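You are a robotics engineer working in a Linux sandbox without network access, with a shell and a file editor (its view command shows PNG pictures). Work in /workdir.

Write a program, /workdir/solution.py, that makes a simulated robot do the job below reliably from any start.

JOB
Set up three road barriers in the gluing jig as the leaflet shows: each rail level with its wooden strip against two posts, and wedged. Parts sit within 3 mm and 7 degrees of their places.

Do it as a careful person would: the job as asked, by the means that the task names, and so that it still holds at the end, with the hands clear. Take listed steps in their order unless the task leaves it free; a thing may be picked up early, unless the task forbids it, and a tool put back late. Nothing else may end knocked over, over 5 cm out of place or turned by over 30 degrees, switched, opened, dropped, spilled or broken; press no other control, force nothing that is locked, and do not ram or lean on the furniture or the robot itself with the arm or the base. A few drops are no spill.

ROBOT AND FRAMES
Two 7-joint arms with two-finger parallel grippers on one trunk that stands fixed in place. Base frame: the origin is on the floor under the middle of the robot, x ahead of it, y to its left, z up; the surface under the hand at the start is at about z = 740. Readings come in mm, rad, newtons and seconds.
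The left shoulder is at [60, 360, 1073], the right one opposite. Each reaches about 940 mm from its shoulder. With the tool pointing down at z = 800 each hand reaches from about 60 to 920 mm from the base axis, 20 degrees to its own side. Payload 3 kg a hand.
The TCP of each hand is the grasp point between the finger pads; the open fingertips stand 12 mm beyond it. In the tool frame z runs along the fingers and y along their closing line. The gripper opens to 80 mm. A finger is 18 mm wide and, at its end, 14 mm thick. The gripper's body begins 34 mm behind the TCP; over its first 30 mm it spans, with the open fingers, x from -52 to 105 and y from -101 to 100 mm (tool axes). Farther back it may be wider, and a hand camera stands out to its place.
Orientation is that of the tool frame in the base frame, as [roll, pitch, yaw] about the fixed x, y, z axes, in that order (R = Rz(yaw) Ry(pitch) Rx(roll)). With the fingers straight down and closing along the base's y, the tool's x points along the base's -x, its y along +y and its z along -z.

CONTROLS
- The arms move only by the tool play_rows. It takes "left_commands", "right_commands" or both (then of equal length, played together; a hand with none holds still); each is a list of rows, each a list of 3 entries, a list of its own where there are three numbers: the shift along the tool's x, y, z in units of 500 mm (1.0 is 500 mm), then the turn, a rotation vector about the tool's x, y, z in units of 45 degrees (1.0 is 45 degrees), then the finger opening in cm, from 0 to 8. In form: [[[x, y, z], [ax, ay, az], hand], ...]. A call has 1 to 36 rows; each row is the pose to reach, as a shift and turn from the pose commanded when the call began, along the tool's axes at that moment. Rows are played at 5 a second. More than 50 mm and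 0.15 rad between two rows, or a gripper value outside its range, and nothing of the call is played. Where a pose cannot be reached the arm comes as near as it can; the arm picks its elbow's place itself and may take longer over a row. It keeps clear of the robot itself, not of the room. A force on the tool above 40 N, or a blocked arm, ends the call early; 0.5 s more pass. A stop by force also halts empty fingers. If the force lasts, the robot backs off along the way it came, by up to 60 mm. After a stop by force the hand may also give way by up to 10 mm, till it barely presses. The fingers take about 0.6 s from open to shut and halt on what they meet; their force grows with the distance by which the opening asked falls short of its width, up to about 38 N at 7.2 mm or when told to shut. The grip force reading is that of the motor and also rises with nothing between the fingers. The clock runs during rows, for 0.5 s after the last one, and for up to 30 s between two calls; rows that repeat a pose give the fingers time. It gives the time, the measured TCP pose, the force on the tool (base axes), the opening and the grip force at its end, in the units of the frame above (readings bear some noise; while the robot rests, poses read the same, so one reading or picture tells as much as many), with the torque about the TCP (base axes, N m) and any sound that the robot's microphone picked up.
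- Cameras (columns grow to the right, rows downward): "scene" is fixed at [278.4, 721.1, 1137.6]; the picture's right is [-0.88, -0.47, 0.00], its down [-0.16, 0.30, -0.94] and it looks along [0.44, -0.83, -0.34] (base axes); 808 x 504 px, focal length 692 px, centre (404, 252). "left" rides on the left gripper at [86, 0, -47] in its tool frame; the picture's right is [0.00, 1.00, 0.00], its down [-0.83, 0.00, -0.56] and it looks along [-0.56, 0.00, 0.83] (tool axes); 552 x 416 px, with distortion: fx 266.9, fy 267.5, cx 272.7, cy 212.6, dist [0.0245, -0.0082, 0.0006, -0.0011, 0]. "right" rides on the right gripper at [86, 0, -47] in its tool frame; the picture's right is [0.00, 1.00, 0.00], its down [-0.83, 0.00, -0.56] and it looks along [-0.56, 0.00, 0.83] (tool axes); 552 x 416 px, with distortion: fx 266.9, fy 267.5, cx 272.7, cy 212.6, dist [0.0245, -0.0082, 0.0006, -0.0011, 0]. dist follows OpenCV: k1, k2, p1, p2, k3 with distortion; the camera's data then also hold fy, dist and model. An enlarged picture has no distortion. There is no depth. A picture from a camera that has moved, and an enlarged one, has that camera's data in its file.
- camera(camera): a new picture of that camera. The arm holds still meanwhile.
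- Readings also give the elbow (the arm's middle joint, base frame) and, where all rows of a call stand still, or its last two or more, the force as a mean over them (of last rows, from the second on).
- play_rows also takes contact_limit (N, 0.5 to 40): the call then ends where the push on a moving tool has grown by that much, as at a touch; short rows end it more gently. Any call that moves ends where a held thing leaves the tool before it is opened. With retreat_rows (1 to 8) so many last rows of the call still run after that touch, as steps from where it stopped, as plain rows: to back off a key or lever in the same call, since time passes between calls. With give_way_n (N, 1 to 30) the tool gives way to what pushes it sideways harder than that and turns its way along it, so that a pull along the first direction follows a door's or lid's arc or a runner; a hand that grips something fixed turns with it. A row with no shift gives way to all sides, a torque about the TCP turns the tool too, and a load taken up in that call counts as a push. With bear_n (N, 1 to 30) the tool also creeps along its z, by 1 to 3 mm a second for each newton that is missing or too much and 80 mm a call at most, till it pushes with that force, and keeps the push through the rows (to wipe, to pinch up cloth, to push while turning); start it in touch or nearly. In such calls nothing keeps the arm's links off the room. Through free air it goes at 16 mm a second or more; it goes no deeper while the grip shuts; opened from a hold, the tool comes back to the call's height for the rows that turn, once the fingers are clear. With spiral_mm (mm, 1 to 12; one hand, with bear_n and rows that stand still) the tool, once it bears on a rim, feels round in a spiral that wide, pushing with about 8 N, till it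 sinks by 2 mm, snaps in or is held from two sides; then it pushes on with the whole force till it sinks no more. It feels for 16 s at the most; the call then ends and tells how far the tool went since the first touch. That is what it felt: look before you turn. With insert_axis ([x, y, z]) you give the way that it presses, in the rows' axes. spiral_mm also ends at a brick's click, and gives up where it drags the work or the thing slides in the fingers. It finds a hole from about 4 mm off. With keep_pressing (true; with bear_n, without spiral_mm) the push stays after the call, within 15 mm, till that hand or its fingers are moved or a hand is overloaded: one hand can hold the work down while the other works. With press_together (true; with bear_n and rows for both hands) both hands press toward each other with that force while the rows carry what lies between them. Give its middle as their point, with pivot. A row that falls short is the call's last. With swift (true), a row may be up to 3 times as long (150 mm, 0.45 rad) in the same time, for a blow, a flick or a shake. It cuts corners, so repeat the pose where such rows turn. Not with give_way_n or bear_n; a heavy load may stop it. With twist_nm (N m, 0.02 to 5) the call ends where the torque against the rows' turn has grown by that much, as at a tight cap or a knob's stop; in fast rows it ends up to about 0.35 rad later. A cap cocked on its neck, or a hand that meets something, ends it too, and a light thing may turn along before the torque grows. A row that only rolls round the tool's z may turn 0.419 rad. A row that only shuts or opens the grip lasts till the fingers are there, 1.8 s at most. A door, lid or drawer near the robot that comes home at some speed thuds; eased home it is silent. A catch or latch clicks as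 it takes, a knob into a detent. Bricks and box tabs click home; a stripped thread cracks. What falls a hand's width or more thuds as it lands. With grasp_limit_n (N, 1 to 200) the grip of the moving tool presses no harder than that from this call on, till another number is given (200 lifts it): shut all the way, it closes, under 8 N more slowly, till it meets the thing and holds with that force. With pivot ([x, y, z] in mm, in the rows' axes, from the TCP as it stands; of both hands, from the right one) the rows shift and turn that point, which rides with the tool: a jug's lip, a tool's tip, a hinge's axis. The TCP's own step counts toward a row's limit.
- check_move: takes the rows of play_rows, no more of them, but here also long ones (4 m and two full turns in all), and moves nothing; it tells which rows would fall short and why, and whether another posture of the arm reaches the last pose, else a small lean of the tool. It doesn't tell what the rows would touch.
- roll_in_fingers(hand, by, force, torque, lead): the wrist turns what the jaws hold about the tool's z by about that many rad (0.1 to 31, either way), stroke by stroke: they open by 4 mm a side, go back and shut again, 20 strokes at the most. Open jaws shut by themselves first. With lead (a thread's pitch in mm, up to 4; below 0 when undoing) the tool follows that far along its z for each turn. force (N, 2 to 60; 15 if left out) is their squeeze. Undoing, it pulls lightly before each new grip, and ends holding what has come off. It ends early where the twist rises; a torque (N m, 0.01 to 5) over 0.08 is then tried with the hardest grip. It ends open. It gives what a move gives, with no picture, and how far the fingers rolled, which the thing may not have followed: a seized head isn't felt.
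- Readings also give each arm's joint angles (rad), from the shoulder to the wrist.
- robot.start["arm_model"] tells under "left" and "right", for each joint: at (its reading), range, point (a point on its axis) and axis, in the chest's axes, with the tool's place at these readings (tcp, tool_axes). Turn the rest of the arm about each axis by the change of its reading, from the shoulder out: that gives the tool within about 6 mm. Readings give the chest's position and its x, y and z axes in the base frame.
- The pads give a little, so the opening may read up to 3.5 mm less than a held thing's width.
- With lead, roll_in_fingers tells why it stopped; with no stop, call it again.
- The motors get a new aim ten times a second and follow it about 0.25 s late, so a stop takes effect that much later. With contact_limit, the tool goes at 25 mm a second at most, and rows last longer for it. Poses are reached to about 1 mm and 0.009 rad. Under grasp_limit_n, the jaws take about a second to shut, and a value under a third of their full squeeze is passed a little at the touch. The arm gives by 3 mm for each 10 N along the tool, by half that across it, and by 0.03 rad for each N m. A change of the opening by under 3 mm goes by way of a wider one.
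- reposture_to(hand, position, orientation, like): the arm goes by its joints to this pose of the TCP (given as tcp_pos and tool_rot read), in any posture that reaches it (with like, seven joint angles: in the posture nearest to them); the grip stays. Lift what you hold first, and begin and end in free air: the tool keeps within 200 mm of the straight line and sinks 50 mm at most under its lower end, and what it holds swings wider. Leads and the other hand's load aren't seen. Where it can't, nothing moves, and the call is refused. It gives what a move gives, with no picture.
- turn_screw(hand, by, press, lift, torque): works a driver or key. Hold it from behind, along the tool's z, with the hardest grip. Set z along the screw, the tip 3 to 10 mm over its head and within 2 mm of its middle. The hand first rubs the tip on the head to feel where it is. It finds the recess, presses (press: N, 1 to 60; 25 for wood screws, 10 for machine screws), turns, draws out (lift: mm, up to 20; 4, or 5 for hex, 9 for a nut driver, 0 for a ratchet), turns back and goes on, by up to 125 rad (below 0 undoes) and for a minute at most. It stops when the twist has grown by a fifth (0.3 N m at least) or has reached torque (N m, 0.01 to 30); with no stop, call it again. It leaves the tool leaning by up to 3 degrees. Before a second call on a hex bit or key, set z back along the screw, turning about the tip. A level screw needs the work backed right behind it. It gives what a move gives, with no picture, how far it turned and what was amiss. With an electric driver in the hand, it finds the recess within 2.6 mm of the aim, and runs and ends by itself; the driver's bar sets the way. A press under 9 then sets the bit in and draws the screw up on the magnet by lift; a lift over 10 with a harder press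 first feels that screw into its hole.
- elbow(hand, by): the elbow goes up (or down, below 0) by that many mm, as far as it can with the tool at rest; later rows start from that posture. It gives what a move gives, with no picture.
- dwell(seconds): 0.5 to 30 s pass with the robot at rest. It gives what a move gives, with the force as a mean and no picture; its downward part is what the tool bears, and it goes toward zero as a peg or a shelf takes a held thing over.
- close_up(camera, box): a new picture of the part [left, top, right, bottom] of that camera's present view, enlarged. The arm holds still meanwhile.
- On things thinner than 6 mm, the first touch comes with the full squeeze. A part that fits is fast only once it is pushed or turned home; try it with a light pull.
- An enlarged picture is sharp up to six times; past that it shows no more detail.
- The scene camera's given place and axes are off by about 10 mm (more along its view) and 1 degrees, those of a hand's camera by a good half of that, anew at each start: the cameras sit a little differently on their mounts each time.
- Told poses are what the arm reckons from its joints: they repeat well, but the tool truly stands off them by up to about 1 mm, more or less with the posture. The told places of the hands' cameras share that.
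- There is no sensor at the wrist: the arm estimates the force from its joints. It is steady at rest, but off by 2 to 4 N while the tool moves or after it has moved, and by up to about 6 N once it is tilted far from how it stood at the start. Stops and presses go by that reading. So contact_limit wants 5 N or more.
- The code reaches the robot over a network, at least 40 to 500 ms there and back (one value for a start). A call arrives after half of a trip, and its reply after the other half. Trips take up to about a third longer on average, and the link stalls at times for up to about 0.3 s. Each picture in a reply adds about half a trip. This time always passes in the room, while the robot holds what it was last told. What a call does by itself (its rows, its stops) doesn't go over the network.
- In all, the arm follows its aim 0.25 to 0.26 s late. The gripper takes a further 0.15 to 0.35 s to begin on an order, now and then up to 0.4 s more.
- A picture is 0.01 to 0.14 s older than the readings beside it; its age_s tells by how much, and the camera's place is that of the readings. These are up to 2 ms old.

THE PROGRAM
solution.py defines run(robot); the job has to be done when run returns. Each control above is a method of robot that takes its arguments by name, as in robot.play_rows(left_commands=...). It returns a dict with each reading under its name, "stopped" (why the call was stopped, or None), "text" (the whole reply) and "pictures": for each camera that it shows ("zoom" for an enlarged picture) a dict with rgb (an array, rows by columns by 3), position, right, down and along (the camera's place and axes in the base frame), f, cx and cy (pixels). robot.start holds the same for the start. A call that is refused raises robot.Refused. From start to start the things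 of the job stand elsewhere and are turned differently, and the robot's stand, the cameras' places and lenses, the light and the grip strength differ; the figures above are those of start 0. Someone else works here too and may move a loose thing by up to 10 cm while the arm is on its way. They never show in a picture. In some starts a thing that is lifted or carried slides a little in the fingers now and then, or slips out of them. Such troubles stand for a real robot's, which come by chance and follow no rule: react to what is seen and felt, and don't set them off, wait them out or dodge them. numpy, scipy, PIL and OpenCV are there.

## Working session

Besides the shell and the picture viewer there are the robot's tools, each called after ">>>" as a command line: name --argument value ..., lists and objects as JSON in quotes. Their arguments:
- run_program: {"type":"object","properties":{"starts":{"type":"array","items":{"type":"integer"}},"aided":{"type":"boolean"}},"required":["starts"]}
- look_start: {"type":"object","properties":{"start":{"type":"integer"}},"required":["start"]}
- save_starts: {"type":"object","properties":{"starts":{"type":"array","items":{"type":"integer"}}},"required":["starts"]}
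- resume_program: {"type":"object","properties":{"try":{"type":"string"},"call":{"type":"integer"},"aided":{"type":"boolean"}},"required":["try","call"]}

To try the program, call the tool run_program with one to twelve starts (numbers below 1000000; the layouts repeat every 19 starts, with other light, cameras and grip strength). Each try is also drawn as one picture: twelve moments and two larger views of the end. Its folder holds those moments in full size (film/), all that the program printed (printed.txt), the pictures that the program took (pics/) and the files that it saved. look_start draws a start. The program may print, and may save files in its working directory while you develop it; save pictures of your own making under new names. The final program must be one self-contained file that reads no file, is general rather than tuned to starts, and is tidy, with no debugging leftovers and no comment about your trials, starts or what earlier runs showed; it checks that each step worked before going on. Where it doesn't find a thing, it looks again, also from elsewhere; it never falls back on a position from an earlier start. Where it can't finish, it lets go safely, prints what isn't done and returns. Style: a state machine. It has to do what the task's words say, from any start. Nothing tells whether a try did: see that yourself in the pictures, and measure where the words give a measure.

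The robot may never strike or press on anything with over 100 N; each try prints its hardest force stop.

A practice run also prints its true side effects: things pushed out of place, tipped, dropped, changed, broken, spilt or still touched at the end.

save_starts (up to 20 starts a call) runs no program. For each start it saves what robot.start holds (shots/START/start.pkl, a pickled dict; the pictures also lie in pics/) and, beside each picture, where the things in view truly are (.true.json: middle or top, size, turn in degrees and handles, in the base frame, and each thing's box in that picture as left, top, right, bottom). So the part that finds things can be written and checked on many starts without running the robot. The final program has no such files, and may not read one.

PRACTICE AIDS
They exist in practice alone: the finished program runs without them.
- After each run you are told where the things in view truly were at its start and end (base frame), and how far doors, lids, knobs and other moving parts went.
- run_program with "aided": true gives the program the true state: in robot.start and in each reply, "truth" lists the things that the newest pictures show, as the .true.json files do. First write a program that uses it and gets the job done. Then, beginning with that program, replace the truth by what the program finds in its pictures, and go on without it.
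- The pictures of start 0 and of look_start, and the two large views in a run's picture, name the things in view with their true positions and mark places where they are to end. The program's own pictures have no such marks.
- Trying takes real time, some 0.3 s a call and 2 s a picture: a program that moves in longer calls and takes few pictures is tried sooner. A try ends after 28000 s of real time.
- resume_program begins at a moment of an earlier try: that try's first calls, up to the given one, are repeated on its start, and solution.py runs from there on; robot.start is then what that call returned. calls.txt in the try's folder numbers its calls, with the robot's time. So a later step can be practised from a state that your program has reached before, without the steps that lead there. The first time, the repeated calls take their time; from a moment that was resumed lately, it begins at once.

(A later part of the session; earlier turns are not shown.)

```bash
cd /workdir && cat src/h_job.py
```

```text
# ---------------------------------------------------------------- the state machine

# The way into each place as (x, z) offsets in the jig's frame: two stops to look, then the last stretch.
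WAYS_IN = {"post": [(0, 36), (0, 10), (0, -1.5)],
           "rail": [(-1.2, 40), (-1.2, 20), (-1.0, 12), (0, 6), (0, -1.5)],
           "wedge": [(-1.8, 44), (-1.2, 26), (-1.0, 14), (-0.4, -2.5)]}
MOST_TROUBLES, MOST_MOVES = 30, 70
# How far the jig may be drawn from where it stood.
JIG_LEEWAY = 44.0


class Job:
    """Each state is a method that returns the next state."""

    def __init__(self, robot):
        self.bench = Bench()
        self.rig = Rig(robot, self.bench)
        self.wide_views, self.set_downs, self.calibrated = [], [], False
        self.plan = self.hand = self.load = self.last_seen = self.attempt = None
        self.fix, self.troubles, self.moves, self.leeway = np.eye(4), 0, 0, JIG_LEEWAY

    def run(self):
        state = self.calibrate
        while state != self.finish:
            try:
                state = state()
            except Exception as trouble:
                print(f"Trouble in {state.__name__}: {trouble}")
                self.troubles += 1
                state = self.recover if self.troubles < MOST_TROUBLES else self.finish
        self.finish()

    # ------------------------------------------------------------ moving

    def parked(self, hand):
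        return max(apart(self.rig.aims[hand], PARKS[hand])) < 5

    def space(self, hand):
        other = OTHER[hand]
        extra = [BERTHS[other]] if self.parked(other) else self.rig.gripper(other)
        return Space(self.bench, self.rig.chains[hand], extra)

    def go(self, hand, goal):
        if max(apart(self.rig.aims[hand], goal)) > 1.5:
            load = self.load if hand == self.hand else None
            opening = max(self.rig.width(hand), self.rig.openings[hand])
            self.rig.move(hand, self.space(hand).route(self.rig.aims[hand], goal, opening, load))

    def untwist(self, hand):
        if self.rig.twisted(hand):
            self.go(hand, UNTWIST_AT[hand])
            self.rig.untwist(hand)

    def park(self, hand):
        if not self.parked(hand):
            self.untwist(hand)
            self.go(hand, PARKS[hand])

    def ready(self, hand):
        """Takes the other hand out of the way and puts this arm's joints in order."""
        self.park(OTHER[hand])
        self.untwist(hand)

    def visit(self, hand, station):
        """Brings a hand to a place to look from, or a little short of it; tells whether it could."""
        space = Space(self.bench, self.rig.chains[hand], [BERTHS[OTHER[hand]]])
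        for tool in (shift(x=-back) @ station for back in (0, 40, 80, 120)):
            if np.isfinite(space.strain(tool)[0]) and min(space.body_gap(tool), space.finger_gap(tool, OPEN)) > 15:
                self.ready(hand)
                self.go(hand, tool)
                return True
        return False

    def carried(self, tool):
        """The tool pose, raised till the held part clears everything on the bench."""
        bottom = self.load.at(tool @ self.load.frame).bottom
        return shift(z=self.bench.table + CARRY_HEIGHTS[self.load.kind] - bottom) @ tool

    def check_grip(self):
        if self.rig.width(self.hand) < 2.0:
            raise Trouble(f"the {self.load.kind} is no longer in the fingers")

    def close_on(self, plan, tool):
        """Feels its way to a grip and closes the fingers there."""
        rig, hand, kind = self.rig, plan.hand, plan.part.kind
        rig.grip(hand, plan.opening)
        by_the_tips = kind == "rail" and not plan.grip.firm
        touched = rig.feel(hand, [backed(tool, back) for back in [55, 4.5, 3, 1.5, 0] + [-1.5, -3] * by_the_tips], 6.5)
        if touched and (inverse(tool) @ rig.aims[hand])[2, 3] < -2.5:
            raise Trouble(f"the fingers met something above the {kind}")
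        rig.shut(hand)
        if not -4.5 < rig.width(hand) - plan.grip.width < 2.5:
            raise Trouble(f"the fingers did not close on the {kind}")

    def let_go(self):
        """Opens the fingers a little, draws them off the part and opens them wide."""
        rig, hand = self.rig, self.hand
        width = rig.width(hand) + 1.5
        opening = self.space(hand).crowding(rig.aims[hand], width, (3.2, 1.8))[1]
        self.load = None
        rig.grip(hand, max(opening, width + 2.5))
        if rig.feel(hand, [backed(rig.aims[hand], 30)], 12):
            raise Trouble("the open fingers caught on something")
        rig.move(hand, rig.line(hand, shift(z=35) @ rig.aims[hand]))
        rig.grip(hand, OPEN)

    # ------------------------------------------------------------ looking

    def register(self, view, others=()):
        """Corrects a view's pose by the jig that it shows; gives the correction, or None."""
        seen, merit = self.bench.match_jig(view, others)
        if merit < 0.45:
            return None
        fix = self.bench.jig.frame @ inverse(seen.frame)
        view.frame, view.tool = fix @ view.frame, fix @ view.tool
        view.blockers = [thing.at(fix @ thing.frame) for thing in view.blockers[:2]] + view.blockers[2:]
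        return fix

    def recheck(self, hand, part):
        """Looks closely at a known part; tells whether it is still there."""
        return self.bench.update(part, self.rig.zoom(hand, part.box, 14))

    def scan(self, hand, thorough=False):
        """Checks the known things under a hand's camera and makes out new parts."""
        bench, view = self.bench, self.rig.look(hand)
        bench.track(view)
        for part in bench.loose():
            if view.scale(part.middle) > 0.6 and view.open_to(part.skin[::20]).mean() > 0.8:
                self.recheck(hand, part)
        for patch in bench.streaks(view) if thorough else ():
            self.make_out(hand, patch, ["rail"], thorough)
        for colour in ("blue", "red", "dark"):
            tried = []
            while len(tried) < 14:
                patch = next((points for points in bench.blobs(view, colour)
                              if all(np.linalg.norm(points.mean(0) - old) > 8 for old in tried)), None)
                if patch is None:
                    break
                tried.append(patch.mean(0))
                length = np.linalg.norm(np.ptp(patch, axis=0))
                kinds = {"blue": ["rail"] * (length > 62).item(), "red": ["wedge"],
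                         "dark": ["rail"] * (length > 90).item() + ["post"] * (length < 190).item()}[colour]
                self.make_out(hand, patch, kinds, thorough)
        return view

    def make_out(self, hand, patch, kinds, thorough):
        """Looks closely at a patch and notes the part, of one of these kinds and still missing, that it shows."""
        kinds = [kind for kind in kinds if kind in self.bench.missing()]
        if kinds:
            view = self.rig.zoom(hand, patch, 70 if thorough and kinds == ["rail"] else 32)
            part, merit = better(*(self.bench.recognise(kind, [view], patch, None, thorough) for kind in kinds))
            if merit > LIKELY - 0.1 * thorough and judge(part, [view], self.bench.things())[1] > 0.5:
                part.views, part.doubtful = [view], unclear(part, merit, [view])
                self.bench.parts.append(part)

    def views_around(self, spot, distance, directions):
        """Brings a camera to look at a spot from one direction after another; yields its hand each time."""
        for yaw, pitch in directions:
            for hand in sorted(HANDS, key=lambda hand: -SIDE[hand] * spot[1]):
                if self.visit(hand, camera_aimed(spot, distance, yaw * SIDE[hand], pitch)):
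                    yield hand
                    break

    def settle_doubts(self):
        """Looks from two more sides at each doubtful part that is still wanted; keeps those that are borne out."""
        bench = self.bench
        doubtful = [part for part in bench.parts if part.doubtful]
        for part in sorted(doubtful, key=lambda part: -judge(part, part.views[-1:])[0]):
            views = []
            if part.kind in bench.missing():
                hands = self.views_around(part.middle, 260, ((-50, 35), (20, 35), (-20, 15), (0, 45)))
                views = [self.rig.zoom(hand, part.box, 25) for hand in itertools.islice(hands, 2)]
            bench.parts.remove(part)
            if views:
                others = bench.things()
                seen, merit = bench.either_way(bench.refit(part, views, (6, 3, 1.5, 0.8), others), views, others)
                if merit < SURE and part.kind == "rail":
                    seen, merit = better((seen, merit), bench.propped(part, part.views[-1:] + views))
                if merit < SURE:
                    seen, merit = better((seen, merit), bench.recognise(part.kind, views, part.skin, None, True))
                if merit > LIKELY and bench.could_be(seen, views):
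                    seen.views = views
                    bench.parts.append(seen)

    def measure_load(self, views):
        """Finds how the held part sits in the fingers; the first view is that of its own hand."""
        tool, others = views[0].tool, self.bench.things()
        expected = self.load.at(tool @ self.load.frame)
        axes = np.kron(np.eye(2), tool[:3, :3])
        pinched = axes @ np.diag([0.2, 1.0, 0.2, 6000, 2000, 6000]) @ axes.T

        def tried(guess, reaches):
            thing, merit = best_fit([guess], views, reaches, pinched, others)
            return thing, merit - 0.15 * np.tanh(sum(miss(thing.kind, thing.frame, expected.frame)) / 25)

        seen, merit = tried(expected, (2.5, 1.2, 0.6))
        if merit < 0.8 or max(miss(seen.kind, seen.frame, expected.frame)) > 2.5:
            guesses = [seen, fit(expected, views, (8, 6, 4), pinched, others)]
            for angles in np.arange(-17, 18).reshape(7, 5) * (1.2 if expected.kind == "rail" else 3):
                slid = expected.at(turned(expected.frame, about(tool[:3, 1], angles[2]), tool[:3, 3]))
                turns = [about(tool[:3, 1], angle) @ expected.frame[:3, :3] for angle in angles]
                spots = grid(slid.middle, (18, 0, 18), 1.5, tool[:3, :3].T)
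                guesses += sweep(slid.kind, views, turns, spots, 1.0, False, 1)
            seen, merit = better(*(tried(guess, (2, 1, 0.6)) for guess in guesses))
        if merit < 0.3:
            raise Trouble(f"the {expected.kind} is not seen in the fingers")
        self.load, self.last_seen = seen.at(inverse(tool) @ seen.frame), seen.middle
        return seen

    def measure_at_jig(self, goal):
        """Measures the held part against the jig; gives its pose."""
        self.check_grip()
        rig, hand = self.rig, self.hand
        held = self.load.at(self.fix @ rig.aims[hand] @ self.load.frame)
        both = np.vstack([held.box, held.at(goal).box])
        views = [rig.zoom(hand, both, 25)]
        fix = self.register(views[0], [held])
        if fix is None:
            raise Trouble("the jig is not where it was")
        self.fix = fix
        return self.measure_load(views + self.jig_view(OTHER[hand], both, [held]))

    def jig_view(self, hand, points, others=()):
        """What a hand sees of a spot over the jig, as a list of one view or none."""
        view = self.rig.zoom(hand, points, 40)
        return [] if self.register(view, others) is None else [view]

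    def sight_jaws(self, hand):
        view = self.rig.look(hand)
        jaws = Thing("jaws", view.tool)
        spots = grid(jaws.middle, (16, 16, 28), 2.0, view.frame[:3, :3].T)
        seen = fit(sweep("jaws", [view.without_blockers()], [view.tool[:3, :3]], spots, 1.5)[0], [view],
                   (2.5, 1.5, 1), UNTURNED)
        self.rig.mounts[hand] = inverse(view.told) @ jaws.frame @ inverse(seen.frame) @ view.frame
        views = [self.rig.zoom(hand, carry(jaws.frame, solid.corners), 7).without_blockers()
                 for solid in jaws.shape.solids[::2]]
        seen, merit = best_fit([jaws], views, (1.5, 1, 0.5))
        if merit < 0.3:
            self.rig.mounts[hand] = np.eye(4)
            raise Trouble(f"the {hand} camera does not show its fingers")
        self.wide_views.append(self.rig.look(hand))
        return [(view, seen) for view in views]

    def sight_jig(self, hand, jig):
        view = self.rig.zoom(hand, jig.box, 15)
        turns = yaws([jig.frame[:3, :3]], (-3, -1.5, 0, 1.5, 3))
        guesses = sweep("jig", [view], turns, grid(jig.middle, (24, 24, 6), 3.0), 2.5, False, 2)
        seen, merit = best_fit(guesses, [view], (4, 2.5, 1.5, 0.8), FREE, self.bench.parts)
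        return [(view, seen)] if merit > 0.45 else []

    def look_for(self, name, centre, reach, angles, slack):
        """Finds a fixture in the pictures at hand, or else in new ones and farther afield."""
        bench = self.bench
        found = bench.find_fixture(name, self.wide_views[2:], centre, reach, angles, slack)
        bench.fixtures[name] = found[0]
        if found[1] < 0.53:
            self.wide_views += [self.rig.look(hand) for hand in self.views_around(centre, 480, ((0, 45), (-30, 45)))]
            found = better(*(bench.find_fixture(name, self.wide_views[2:], centre, wider * reach, angles, slack)
                             for wider in (1, 2.2)))
            bench.fixtures[name] = found[0]

    def look_over_jig(self):
        """Finds anew, from two sides, where the jig stands and which of its places are filled."""
        bench, views = self.bench, []
        for hand, pitch in zip(HANDS, (47, 28)):
            if self.visit(hand, camera_aimed(bench.jig.middle, 300, -35 * SIDE[hand], pitch)):
                views.append(self.rig.zoom(hand, bench.jig.box))
                seen, merit = bench.match_jig(views[-1])
                if merit < 0.6:
                    bench.track(self.rig.look(hand))
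                    views[-1] = self.rig.zoom(hand, bench.jig.box)
                    seen, merit = bench.match_jig(views[-1])
                if merit > 0.45:
                    bench.slide(bench.jig, seen.frame)
        bench.slide(bench.jig, fit(bench.jig, views, (2, 1, 0.8), FLAT, bench.parts).frame)
        views = [view for view in views if self.register(view) is not None]
        if not views:
            self.calibrated = False
            raise Trouble("the jig is not where it was")
        before, bench.parts = bench.things(), bench.loose()
        for place, (kind, _) in enumerate(PLACES):
            seat, others = Thing(kind, bench.goal(place)), [old for old in before if bench.place_of(old) != place]
            part, merit = bench.find_in(seat, views, others)
            if merit > 0.45 and (merit < SURE or not sits_at(part, seat.frame)):
                part, merit = bench.find_in(seat, views + self.jig_view(views[-1].hand, part.box), others)
            if merit > 0.55 and bench.could_be(part, views):
                part.views, part.doubtful = views, not sits_at(part, seat.frame)
                bench.parts.append(part)
< truncated lines 289-421 >
...he topmost of them."""
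        bench = self.bench

        def freed_by(parts):
            return any(Planner(self.rig, bench, stray, parts).all_takes(stray.frame, (0, 7, 14)).values())

        needed = sorted((part for part in bench.parts if bench.place_of(part) is not None), key=bench.place_of)
        if not freed_by(needed):
            return None
        for part in list(needed):
            rest = [other for other in needed if other is not part]
            if not any(part in bench.covering(bench.place_of(other)) for other in rest) and freed_by(rest):
                needed = rest
        return cheapest(Planner(self.rig, bench, part).set_aside() for part in needed[-1:])

    def make_room(self, planners, wanted):
        """Moves a wanted part out of a tight spot, or else the part that stands nearest to one."""
        def crowd(planner):
            return min((other.part.gaps(planner.part.skin).min() for other in wanted), default=np.inf)

        plans = (planner.set_aside() for planner in sorted(planners, key=crowd)
                 if crowd(planner) < 90 and not self.was_set_down(planner.part))
        return next(filter(None, plans), None)

    def was_set_down(self, part):
        return any(kind == part.kind and np.linalg.norm(part.middle - middle) < 8 for kind, middle in self.set_downs)

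    def clear_before_jig(self):
        """The jig stands too far off; takes away the parts that it would meet when drawn nearer."""
        bench = self.bench
        way = bench.jig.at(shift(-self.leeway - 20, 0, -10) @ bench.jig.frame)
        self.plan = cheapest(Planner(self.rig, bench, part, (), [way]).set_aside() for part in bench.loose()
                             if min(thing.gaps(part.skin).min() for thing in (way, bench.jig)) < 3)
        return self.fetch if self.plan else self.draw_jig

    def draw_jig(self):
        """Grips a socket of the jig and slides the jig toward the robot."""
        rig, bench, jig = self.rig, self.bench, self.bench.jig
        planner = Planner(rig, bench, jig)
        plan = planner.moved_to(shift(x=-self.leeway) @ jig.frame, planner.all_takes(jig.frame))
        if plan is None:
            self.leeway = 0
            return self.choose
        self.hand = hand = plan.hand
        self.ready(hand)
        self.attempt = jig.frame @ plan.grip.take
        self.go(hand, backed(self.attempt))
        fix = self.register(rig.zoom(hand, self.attempt[None, :3, 3], 70))
        if fix is None:
            raise Trouble("the jig is not where it was")
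        self.close_on(plan, inverse(fix) @ self.attempt)
        start = rig.aims[hand]
        rig.feel(hand, [shift(x=-self.leeway) @ start], 25)
        gone = start[0, 3] - rig.aims[hand][0, 3]
        self.leeway -= max(gone, 10)
        bench.slide(jig, shift(x=-gone) @ jig.frame)
        self.let_go()
        return self.inspect

    def fetch(self):
        """Goes to the chosen part and looks at it once more from above it."""
        plan = self.plan
        hand, part, grip = plan.hand, plan.part, plan.grip
        self.hand, self.last_seen, self.fix, planned = hand, part.middle, np.eye(4), part.frame
        self.ready(hand)
        self.attempt = part.frame @ grip.take
        edge_on = part.kind == "rail" and grip.firm
        self.go(hand, shift(*-28 * edge_on * part.frame[:2, 0]) @ backed(self.attempt))
        if not self.recheck(hand, part) or part.doubtful:
            self.bench.failures.append(self.attempt)
            return self.search
        twins = alike(part.kind, part.frame)
        if part.kind == "wedge" and tilt(planned) > 30:
            twins.append(part.frame @ WEDGE_FLIP)
        part.frame = min(twins, key=lambda twin: apart(twin, planned)[1])
        if max(miss(part.kind, part.frame, planned)) > 3.5:
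            return self.choose
        return self.slide_clear if plan.sliding else self.pick_up

    def slide_clear(self):
        """Presses the fingertips on a rail that lies in a tight spot and slides it into the open."""
        rig, hand, rail = self.rig, self.hand, self.plan.part
        rig.grip(hand, self.plan.opening)
        if not rig.feel(hand, [backed(rail.frame @ self.plan.grip.take, back) for back in (55, 6, 3, 0, -3, -6)], 6):
            raise Trouble("the fingertips did not meet the rail")
        pressed = shift(z=-3.5) @ rig.aims[hand]
        rig.move(hand, [pressed])
        rig.feel(hand, [shift(*(self.plan.goal - rail.frame)[:2, 3]) @ pressed], 15)
        rail.frame = shift(*(rig.aims[hand] - pressed)[:2, 3]) @ rail.frame
        rail.views, rail.doubtful, self.last_seen = [], True, rail.middle
        rig.move(hand, rig.line(hand, shift(z=1.5 * HOVER) @ rig.aims[hand]))
        rig.grip(hand, OPEN)
        return self.choose if self.recheck(hand, rail) and not rail.doubtful else self.search

    def pick_up(self):
        """Grips the chosen part and lifts it."""
        rig, plan = self.rig, self.plan
        hand, part, grip = plan.hand, plan.part, plan.grip
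        tool = part.frame @ grip.take
        self.close_on(plan, tool)
        self.bench.parts.remove(part)
        self.load = part.at(inverse(rig.aims[hand]) @ tool @ inverse(grip.frame))
        self.load.frame[1, 3] = inverse(grip.frame)[1, 3]
        if rig.feel(hand, [shift(z=26) @ rig.aims[hand]], 12):
            raise Trouble(f"the {part.kind} did not come free")
        rig.move(hand, rig.line(hand, self.carried(rig.aims[hand])))
        self.check_grip()
        return self.hand_over if plan.taker else self.set_down if plan.place is None else self.set_in

    def hand_over(self):
        """Holds the rail out; the other hand takes it by its faces."""
        rig, giver, taker, grip = self.rig, self.hand, OTHER[self.hand], self.plan.taker
        self.go(giver, Planner(rig, self.bench, self.load).meeting(giver, self.plan.grip.frame, grip))
        for hands in ([giver], [giver, taker]):
            self.check_grip()
            box = carry(rig.aims[giver], self.load.box)
            rail = self.measure_load([rig.zoom(hand, box) for hand in hands])
            between = inverse(rig.aims[giver]) @ rail.frame @ grip.frame
            crowding = 5 - GRIPPER.gaps(carry(between, GRIPPER.skin)).min()
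            if crowding > 22:
                raise Trouble("the rail has slid too far to be handed over")
            tool = rail.frame @ shift(y=np.sign(grip.frame[1, 0]) * max(crowding, 0)) @ grip.frame
            if taker not in hands:
                self.go(taker, tool @ shift(60, 0, -45))
                rig.move(taker, rig.line(taker, tool @ shift(10, 0, -35)))
        rig.grip(taker, 24)
        if rig.feel(taker, [backed(tool, 28), tool], 8):
            raise Trouble("the taking hand met something")
        rig.shut(taker)
        if not 2.0 < rig.width(taker) < 10:
            raise Trouble("the taking hand missed the rail")
        self.hand, self.load = taker, rail.at(inverse(tool) @ rail.frame)
        rig.grip(giver, 40)
        rig.move(giver, rig.line(giver, rig.aims[giver] @ shift(5, 0, -25)))
        rig.openings[giver] = OPEN
        rig.move(giver, rig.line(giver, rig.aims[giver] @ shift(110, 0, -30)))
        self.park(giver)
        return self.set_in

    def set_down(self):
        """Puts the held part on the table and looks how it has come to rest."""
        rig, hand, goal = self.rig, self.hand, self.plan.goal
        self.attempt = goal @ inverse(self.load.frame)
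        self.go(hand, self.carried(self.attempt))
        for height in (12, -5):
            self.check_grip()
            box = carry(rig.aims[hand], self.load.box)
            views = [rig.zoom(hand, box, 14)] + self.jig_view(OTHER[hand], np.vstack([box, self.bench.jig.box]))
            self.measure_load(views)
            tool = goal @ inverse(self.load.frame)
            if rig.feel(hand, [shift(z=z) @ tool for z in (height + 15, height)], 5.5):
                break
        part = self.load.at(rig.aims[hand] @ self.load.frame)
        self.let_go()
        part.doubtful = part.kind == "wedge"
        self.bench.parts.append(part)
        self.set_downs.append((part.kind, part.middle))
        return self.choose if self.recheck(hand, part) and not part.doubtful else self.search

    def set_in(self):
        """Lines the held part up with its place by sight and lowers it in by touch."""
        rig, hand, goal, kind = self.rig, self.hand, self.plan.goal, self.load.kind
        offsets = [shift(*self.bench.jig.frame[:3, :3] @ (x, 0, z)) for x, z in WAYS_IN[kind]]

        def tool(offset):
            return inverse(self.fix) @ offset @ goal @ inverse(self.load.frame)

        self.attempt = tool(np.eye(4))
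        self.go(hand, self.carried(tool(offsets[0])))
        for _ in range(4):
            self.measure_at_jig(goal)
            space, home = self.space(hand), goal @ inverse(self.load.frame)
            if min(space.body_gap(home), space.finger_gap(home, rig.width(hand) + 4)) < -0.5:
                raise Trouble(f"the {kind} has slid too far in the fingers")
            rig.feel(hand, [tool(offset) for offset in offsets[:2]], 7)
            if max(miss(kind, self.measure_at_jig(goal).frame, offsets[1] @ goal)) < 2.5:
                self.press_home([tool(offset) for offset in offsets[1:]], tool(np.eye(4))[2, 3])
                part = self.measure_at_jig(goal)
                if sits_at(part, goal):
                    self.let_go()
                    self.bench.parts.append(part)
                    return self.verify
            rig.feel(hand, [shift(z=tool(offsets[0])[2, 3] - rig.aims[hand][2, 3]) @ rig.aims[hand]], 15)
        raise Trouble(f"the {kind} does not go into its place")

    def press_home(self, way, height):
        """Lowers the held part; where it sticks on a chamfer above its seat, works it round in a small circle."""
        rig, hand = self.rig, self.hand
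        rig.feel(hand, way, 10)
        for radius in (0.7, 1.3):
            if 1.3 < rig.reading(hand)[2, 3] - height < 14:
                pressed = shift(z=rig.reading(hand)[2, 3] - 2.0 - way[-1][2, 3]) @ way[-1]
                rig.play(hand, [shift(*radius * about(EZ, turn)[0]) @ pressed for turn in range(0, 450, 45)])
                rig.feel(hand, [pressed, way[-1]], 10)

    def verify(self):
        """Checks that the part stayed in its place when the fingers left it."""
        bench, part = self.bench, self.bench.parts[-1]
        views = [self.rig.zoom(self.hand, part.box, 30)]
        self.register(views[0])
        views += self.jig_view(OTHER[self.hand], part.box)
        seen, merit = bench.find_in(part.at(bench.goal(self.plan.place)), views, bench.things(part))
        part.frame, part.views = seen.frame, views
        if merit < 0.4:
            bench.parts.remove(part)
            raise Trouble(f"the {part.kind} did not stay in its place")
        same_step = any(PLACES[place][0] == part.kind for place in bench.empty_places())
        nudged = apart(self.fix @ bench.jig.frame, bench.jig.frame)[0] > 2.5
        return self.choose if same_step and part.kind != "rail" and not nudged else self.inspect

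    def inspect(self):
        """Checks all that has been set into the jig so far."""
        self.look_over_jig()
        if not self.bench.empty_places():
            return self.finish
        return self.search if self.bench.missing() else self.choose

    def recover(self):
        """Gets the hands free and clear, then goes on from what can be seen."""
        rig = self.rig
        if self.load and rig.width(self.hand) < 2.0:
            self.load, self.last_seen = None, rig.aims[self.hand][:3, 3]
        elif self.attempt is not None:
            self.bench.failures.append(self.attempt)
        if self.plan and self.plan.part in self.bench.loose():
            self.plan.part.doubtful = True
        self.attempt = None
        self.withdraw()
        if self.load:
            return self.unload if self.plan is None or self.plan.place is None else self.put_away
        return self.take_stock

    def take_stock(self):
        """After a trouble, looks at the jig and at the spot where it happened."""
        if not self.calibrated:
            return self.calibrate
        self.look_over_jig()
        return self.search

    def withdraw(self):
        rig = self.rig
        for hand in sorted(HANDS, key=lambda hand: hand == self.hand):
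            empty = not (self.load and hand == self.hand)
            if empty and rig.openings[hand] == 0:
                rig.grip(hand, rig.width(hand) + 8)
            with suppress(Trouble):
                if empty and apart(*rig.aims.values())[0] < 150:
                    rig.feel(hand, [backed(rig.aims[hand], 30), rig.aims[hand] @ shift(110, 0, -50)], 15)
                elif empty and rig.aims[hand][2, 3] < self.bench.table + 80:
                    rig.feel(hand, [backed(rig.aims[hand], 30)], 15)
            with suppress(Trouble):
                rise = self.bench.table + 160 - rig.aims[hand][2, 3]
                if rise > 3:
                    rig.feel(hand, [shift(z=rise) @ rig.aims[hand]], 15)
            if empty and rig.openings[hand] < OPEN:
                rig.grip(hand, OPEN)

    def put_away(self):
        """Plans to leave the held part on the table, so that it can be gripped afresh."""
        self.ready(self.hand)
        grip = Grip(inverse(self.load.frame), None, self.rig.width(self.hand), 0, False)
        planner = Planner(self.rig, self.bench, self.load)
        self.plan = planner.onto_table({self.hand: [(0, grip, 0)]}, planner.resting_turns())
        if self.plan is None:
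            return self.unload
        self.set_down()
        return self.take_stock

    def unload(self):
        """Lowers whatever the fingers hold onto a bare spot of the table, by touch alone."""
        if self.load:
            self.ready(self.hand)
            self.last_seen = Planner(self.rig, self.bench, self.load).table_spots()[0]
            tool = tool_pose(self.last_seen + FINGERTIP * EZ, -45 * SIDE[self.hand])
            self.go(self.hand, shift(z=150) @ tool)
            self.rig.feel(self.hand, [tool], 6)
            self.let_go()
        return self.take_stock

    def finish(self):
        """Lets go of what is still held, takes the hands clear and tells what is not done."""
        for step in (self.withdraw, self.unload, lambda: self.park("left"), lambda: self.park("right")):
            try:
                step()
            except Exception as trouble:
                print(f"Trouble while taking the hands clear: {trouble}")
        empty = self.bench.empty_places() if self.calibrated else range(len(PLACES))
        for kind in NEEDED:
            count = sum(PLACES[place][0] == kind for place in empty)
            if count:
                print(f"Not done: {count} of {NEEDED[kind]} {kind}s are not in place.")
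        if not empty:
            print("All three barriers are set up and wedged.")


def run(robot):
    Job(robot).run()
```

```bash
cd /workdir && sed -n 286,424p src/h_job.py
```

```text
            if merit > 0.55 and bench.could_be(part, views):
                part.views, part.doubtful = views, not sits_at(part, seat.frame)
                bench.parts.append(part)

    # ------------------------------------------------------------ states

    def calibrate(self):
        """Finds the jig, and from it and the fingers how each camera sits on its mount."""
        rig, bench = self.rig, self.bench
        sightings, self.wide_views = [], []
        for hand in HANDS:
            rig.openings[hand] = OPEN
            self.park(hand)
            sightings += self.sight_jaws(hand)
        for ahead in (520, 420, 620):
            for hand in HANDS:
                self.go(hand, camera_station((ahead, 190 * SIDE[hand], bench.table + 350), 0, 26))
                self.wide_views.append(rig.look(hand))
            jig = better(*(bench.find_fixture("jig", [view], (680, -40, bench.table), (200, 260), ANY_YAW, 7)
                           for view in self.wide_views[-2:]))[0]
            seen = [self.sight_jig(hand, jig) for hand in HANDS]
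            if any(seen):
                break
        else:
            raise Trouble("the jig is not in sight")
        sightings += sum(seen, [])
        jig = sightings[-1][1]
        bench.fixtures["jig"] = jig = jig.at(pose(about(EZ, heading(jig.frame[:, 0])),
                                                  (*jig.frame[:2, 3], bench.table)))
        for hand in HANDS:
            side = SIDE[hand]
            for yaw, pitch in ((-10, 42), (-45, 54), (-88, 36), (-60, 18)):
                if self.visit(hand, camera_aimed(jig.middle + (-40, 45 * side, 0), 300, yaw * side, pitch)):
                    sightings += self.sight_jig(hand, jig)
        if any(sum(view.hand == hand for view, _ in sightings) < 4 for hand in HANDS):
            raise Trouble("too few good pictures of the jig")
        for _ in range(2):
            rig.mounts, jig.frame = solve_mounts(sightings, jig)
            for view in self.wide_views + [view for view, _ in sightings]:
                view.frame = view.told @ rig.mounts[view.hand]
            sightings = [(view, fit(jig if seen.kind == "jig" else seen.at(view.tool), [view], (2.2, 1.3, 0.7)))
                         for view, seen in sightings]
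        bench.table = jig.frame[2, 3]
        return self.find_fixtures

    def find_fixtures(self):
        """Finds the two boards, the leaflet and the sample, and sees what the jig holds."""
        bench = self.bench
        for name, offset, reach, angles, slack in (
                ("post board", (0, 300, 0), (120, 120), ANY_YAW, 6),
                ("rail board", (0, -300, 0), (120, 120), ANY_YAW, 6),
                ("leaflet", (300, 0, 0), (130, 220), range(-36, 37, 6), 6),
                ("sample", (78, 0, BOARD_TOP), (20, 30), range(-21, 22, 3), 3)):
            if name not in bench.fixtures:
                base = bench.fixtures["rail board"].frame if name == "sample" else shift(*bench.jig.frame[:3, 3])
                self.look_for(name, carry(base, offset), np.array(reach), heading(base[:, 0]) + angles, slack)
        bench.parts = []
        self.look_over_jig()
        self.calibrated = True
        return self.survey

    def survey(self):
        """Looks over the bench, from more and more places beside the jig, till every part is found."""
        bench = self.bench
        rounds = [((-70, 370), (-200, 200)), ((-20, 170), (-250, 420), (-260, 0)),
                  ((20, 300), (-110, 40), (-120, 520), (-330, 220))]
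        for number, spots in enumerate(rounds):
            thorough = spots is rounds[-1]
            for hand, (x, y) in itertools.product(HANDS[::-1], spots):
                eye = bench.jig.frame[:3, 3] + (x, y * SIDE[hand], 330)
                eye[1] = np.clip(eye[1], bench.wall + ELBOW_RADIUS + 25, 520)
                if (number == 0 or bench.missing()) and self.visit(hand, camera_station(eye, 0, 20)):
                    self.wide_views = self.wide_views[-15:] + [self.scan(hand, thorough)]
                    if thorough:
                        self.settle_doubts()
            for name, thing in bench.fixtures.items():
                if name != "jig":
                    thing.frame = fit(thing, self.wide_views, (3, 1.5), FLAT, bench.things(thing)).frame
            bench.find_wall(self.wide_views)
            bench.map_cloth(self.wide_views)
            self.settle_doubts()
            if not bench.missing():
                break
        return self.choose

    def search(self):
        """Looks for a lost part around where it was last seen."""
        if self.last_seen is None:
            return self.survey
        spot = np.r_[self.last_seen[:2], self.bench.table]
        for number, hand in enumerate(self.views_around(spot, 310, ((0, 22), (-60, 30), (-20, 2), (20, 35)))):
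            self.scan(hand, number > 0)
            self.settle_doubts()
            if not self.bench.missing():
                return self.choose
        return self.survey

    def choose(self):
        """Picks the next move."""
        bench = self.bench
        self.moves, self.attempt = self.moves + 1, None
        if self.moves > MOST_MOVES:
            return self.finish
        if not bench.empty_places():
            return self.inspect
        place = bench.next_place()
        kind = PLACES[place][0]
        if self.leeway > 5 and not Planner(self.rig, bench, Thing(kind, bench.goal(place)), bench.parts).reaches(place):
            return self.clear_before_jig
        planners = [Planner(self.rig, bench, part) for part in bench.loose()]
        fitting = [planner for planner in planners if planner.part.kind == kind]
        on_jig = [planner for planner in planners if over(bench.jig, planner.part.skin, 2).any()]
        self.plan = (cheapest(Planner(self.rig, bench, part).set_aside() for part in bench.covering(place)[-1:])
                     or self.best_plan([planner for planner in on_jig if planner in fitting], place)
                     or cheapest(planner.set_aside() for planner in on_jig)
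                     or cheapest(self.dig_out(planner.part) for planner in on_jig)
                     or self.best_plan(fitting, place)
                     or self.make_room(planners, fitting))
        if self.plan is None:
            bench.parts = [part for part in bench.parts if bench.place_of(part) is not None]
            bench.cloth_give, bench.failures = bench.cloth_give + 20, []
            self.last_seen, self.troubles = None, self.troubles + MOST_TROUBLES // 4
            raise Trouble(f"no {kind} can be brought to its place")
        return self.fetch

    def best_plan(self, planners, place):
        plan = cheapest(planner.direct(place) for planner in planners)
        for way, worth in ((Planner.handed_over, 40), (Planner.slid_clear, 56),
                           (Planner.relayed, 55 if PLACES[place][0] != "rail" else 150)):
            for planner in sorted(planners, key=lambda planner: tilt(planner.part.frame)):
                if plan is None or plan.cost > worth and not self.was_set_down(planner.part):
                    plan = cheapest([plan, way(planner, place)])
        return plan

    def dig_out(self, stray):
        """Where seated parts keep the fingers from a stray part on the jig, takes out the topmost of them."""
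        bench = self.bench

        def freed_by(parts):
```

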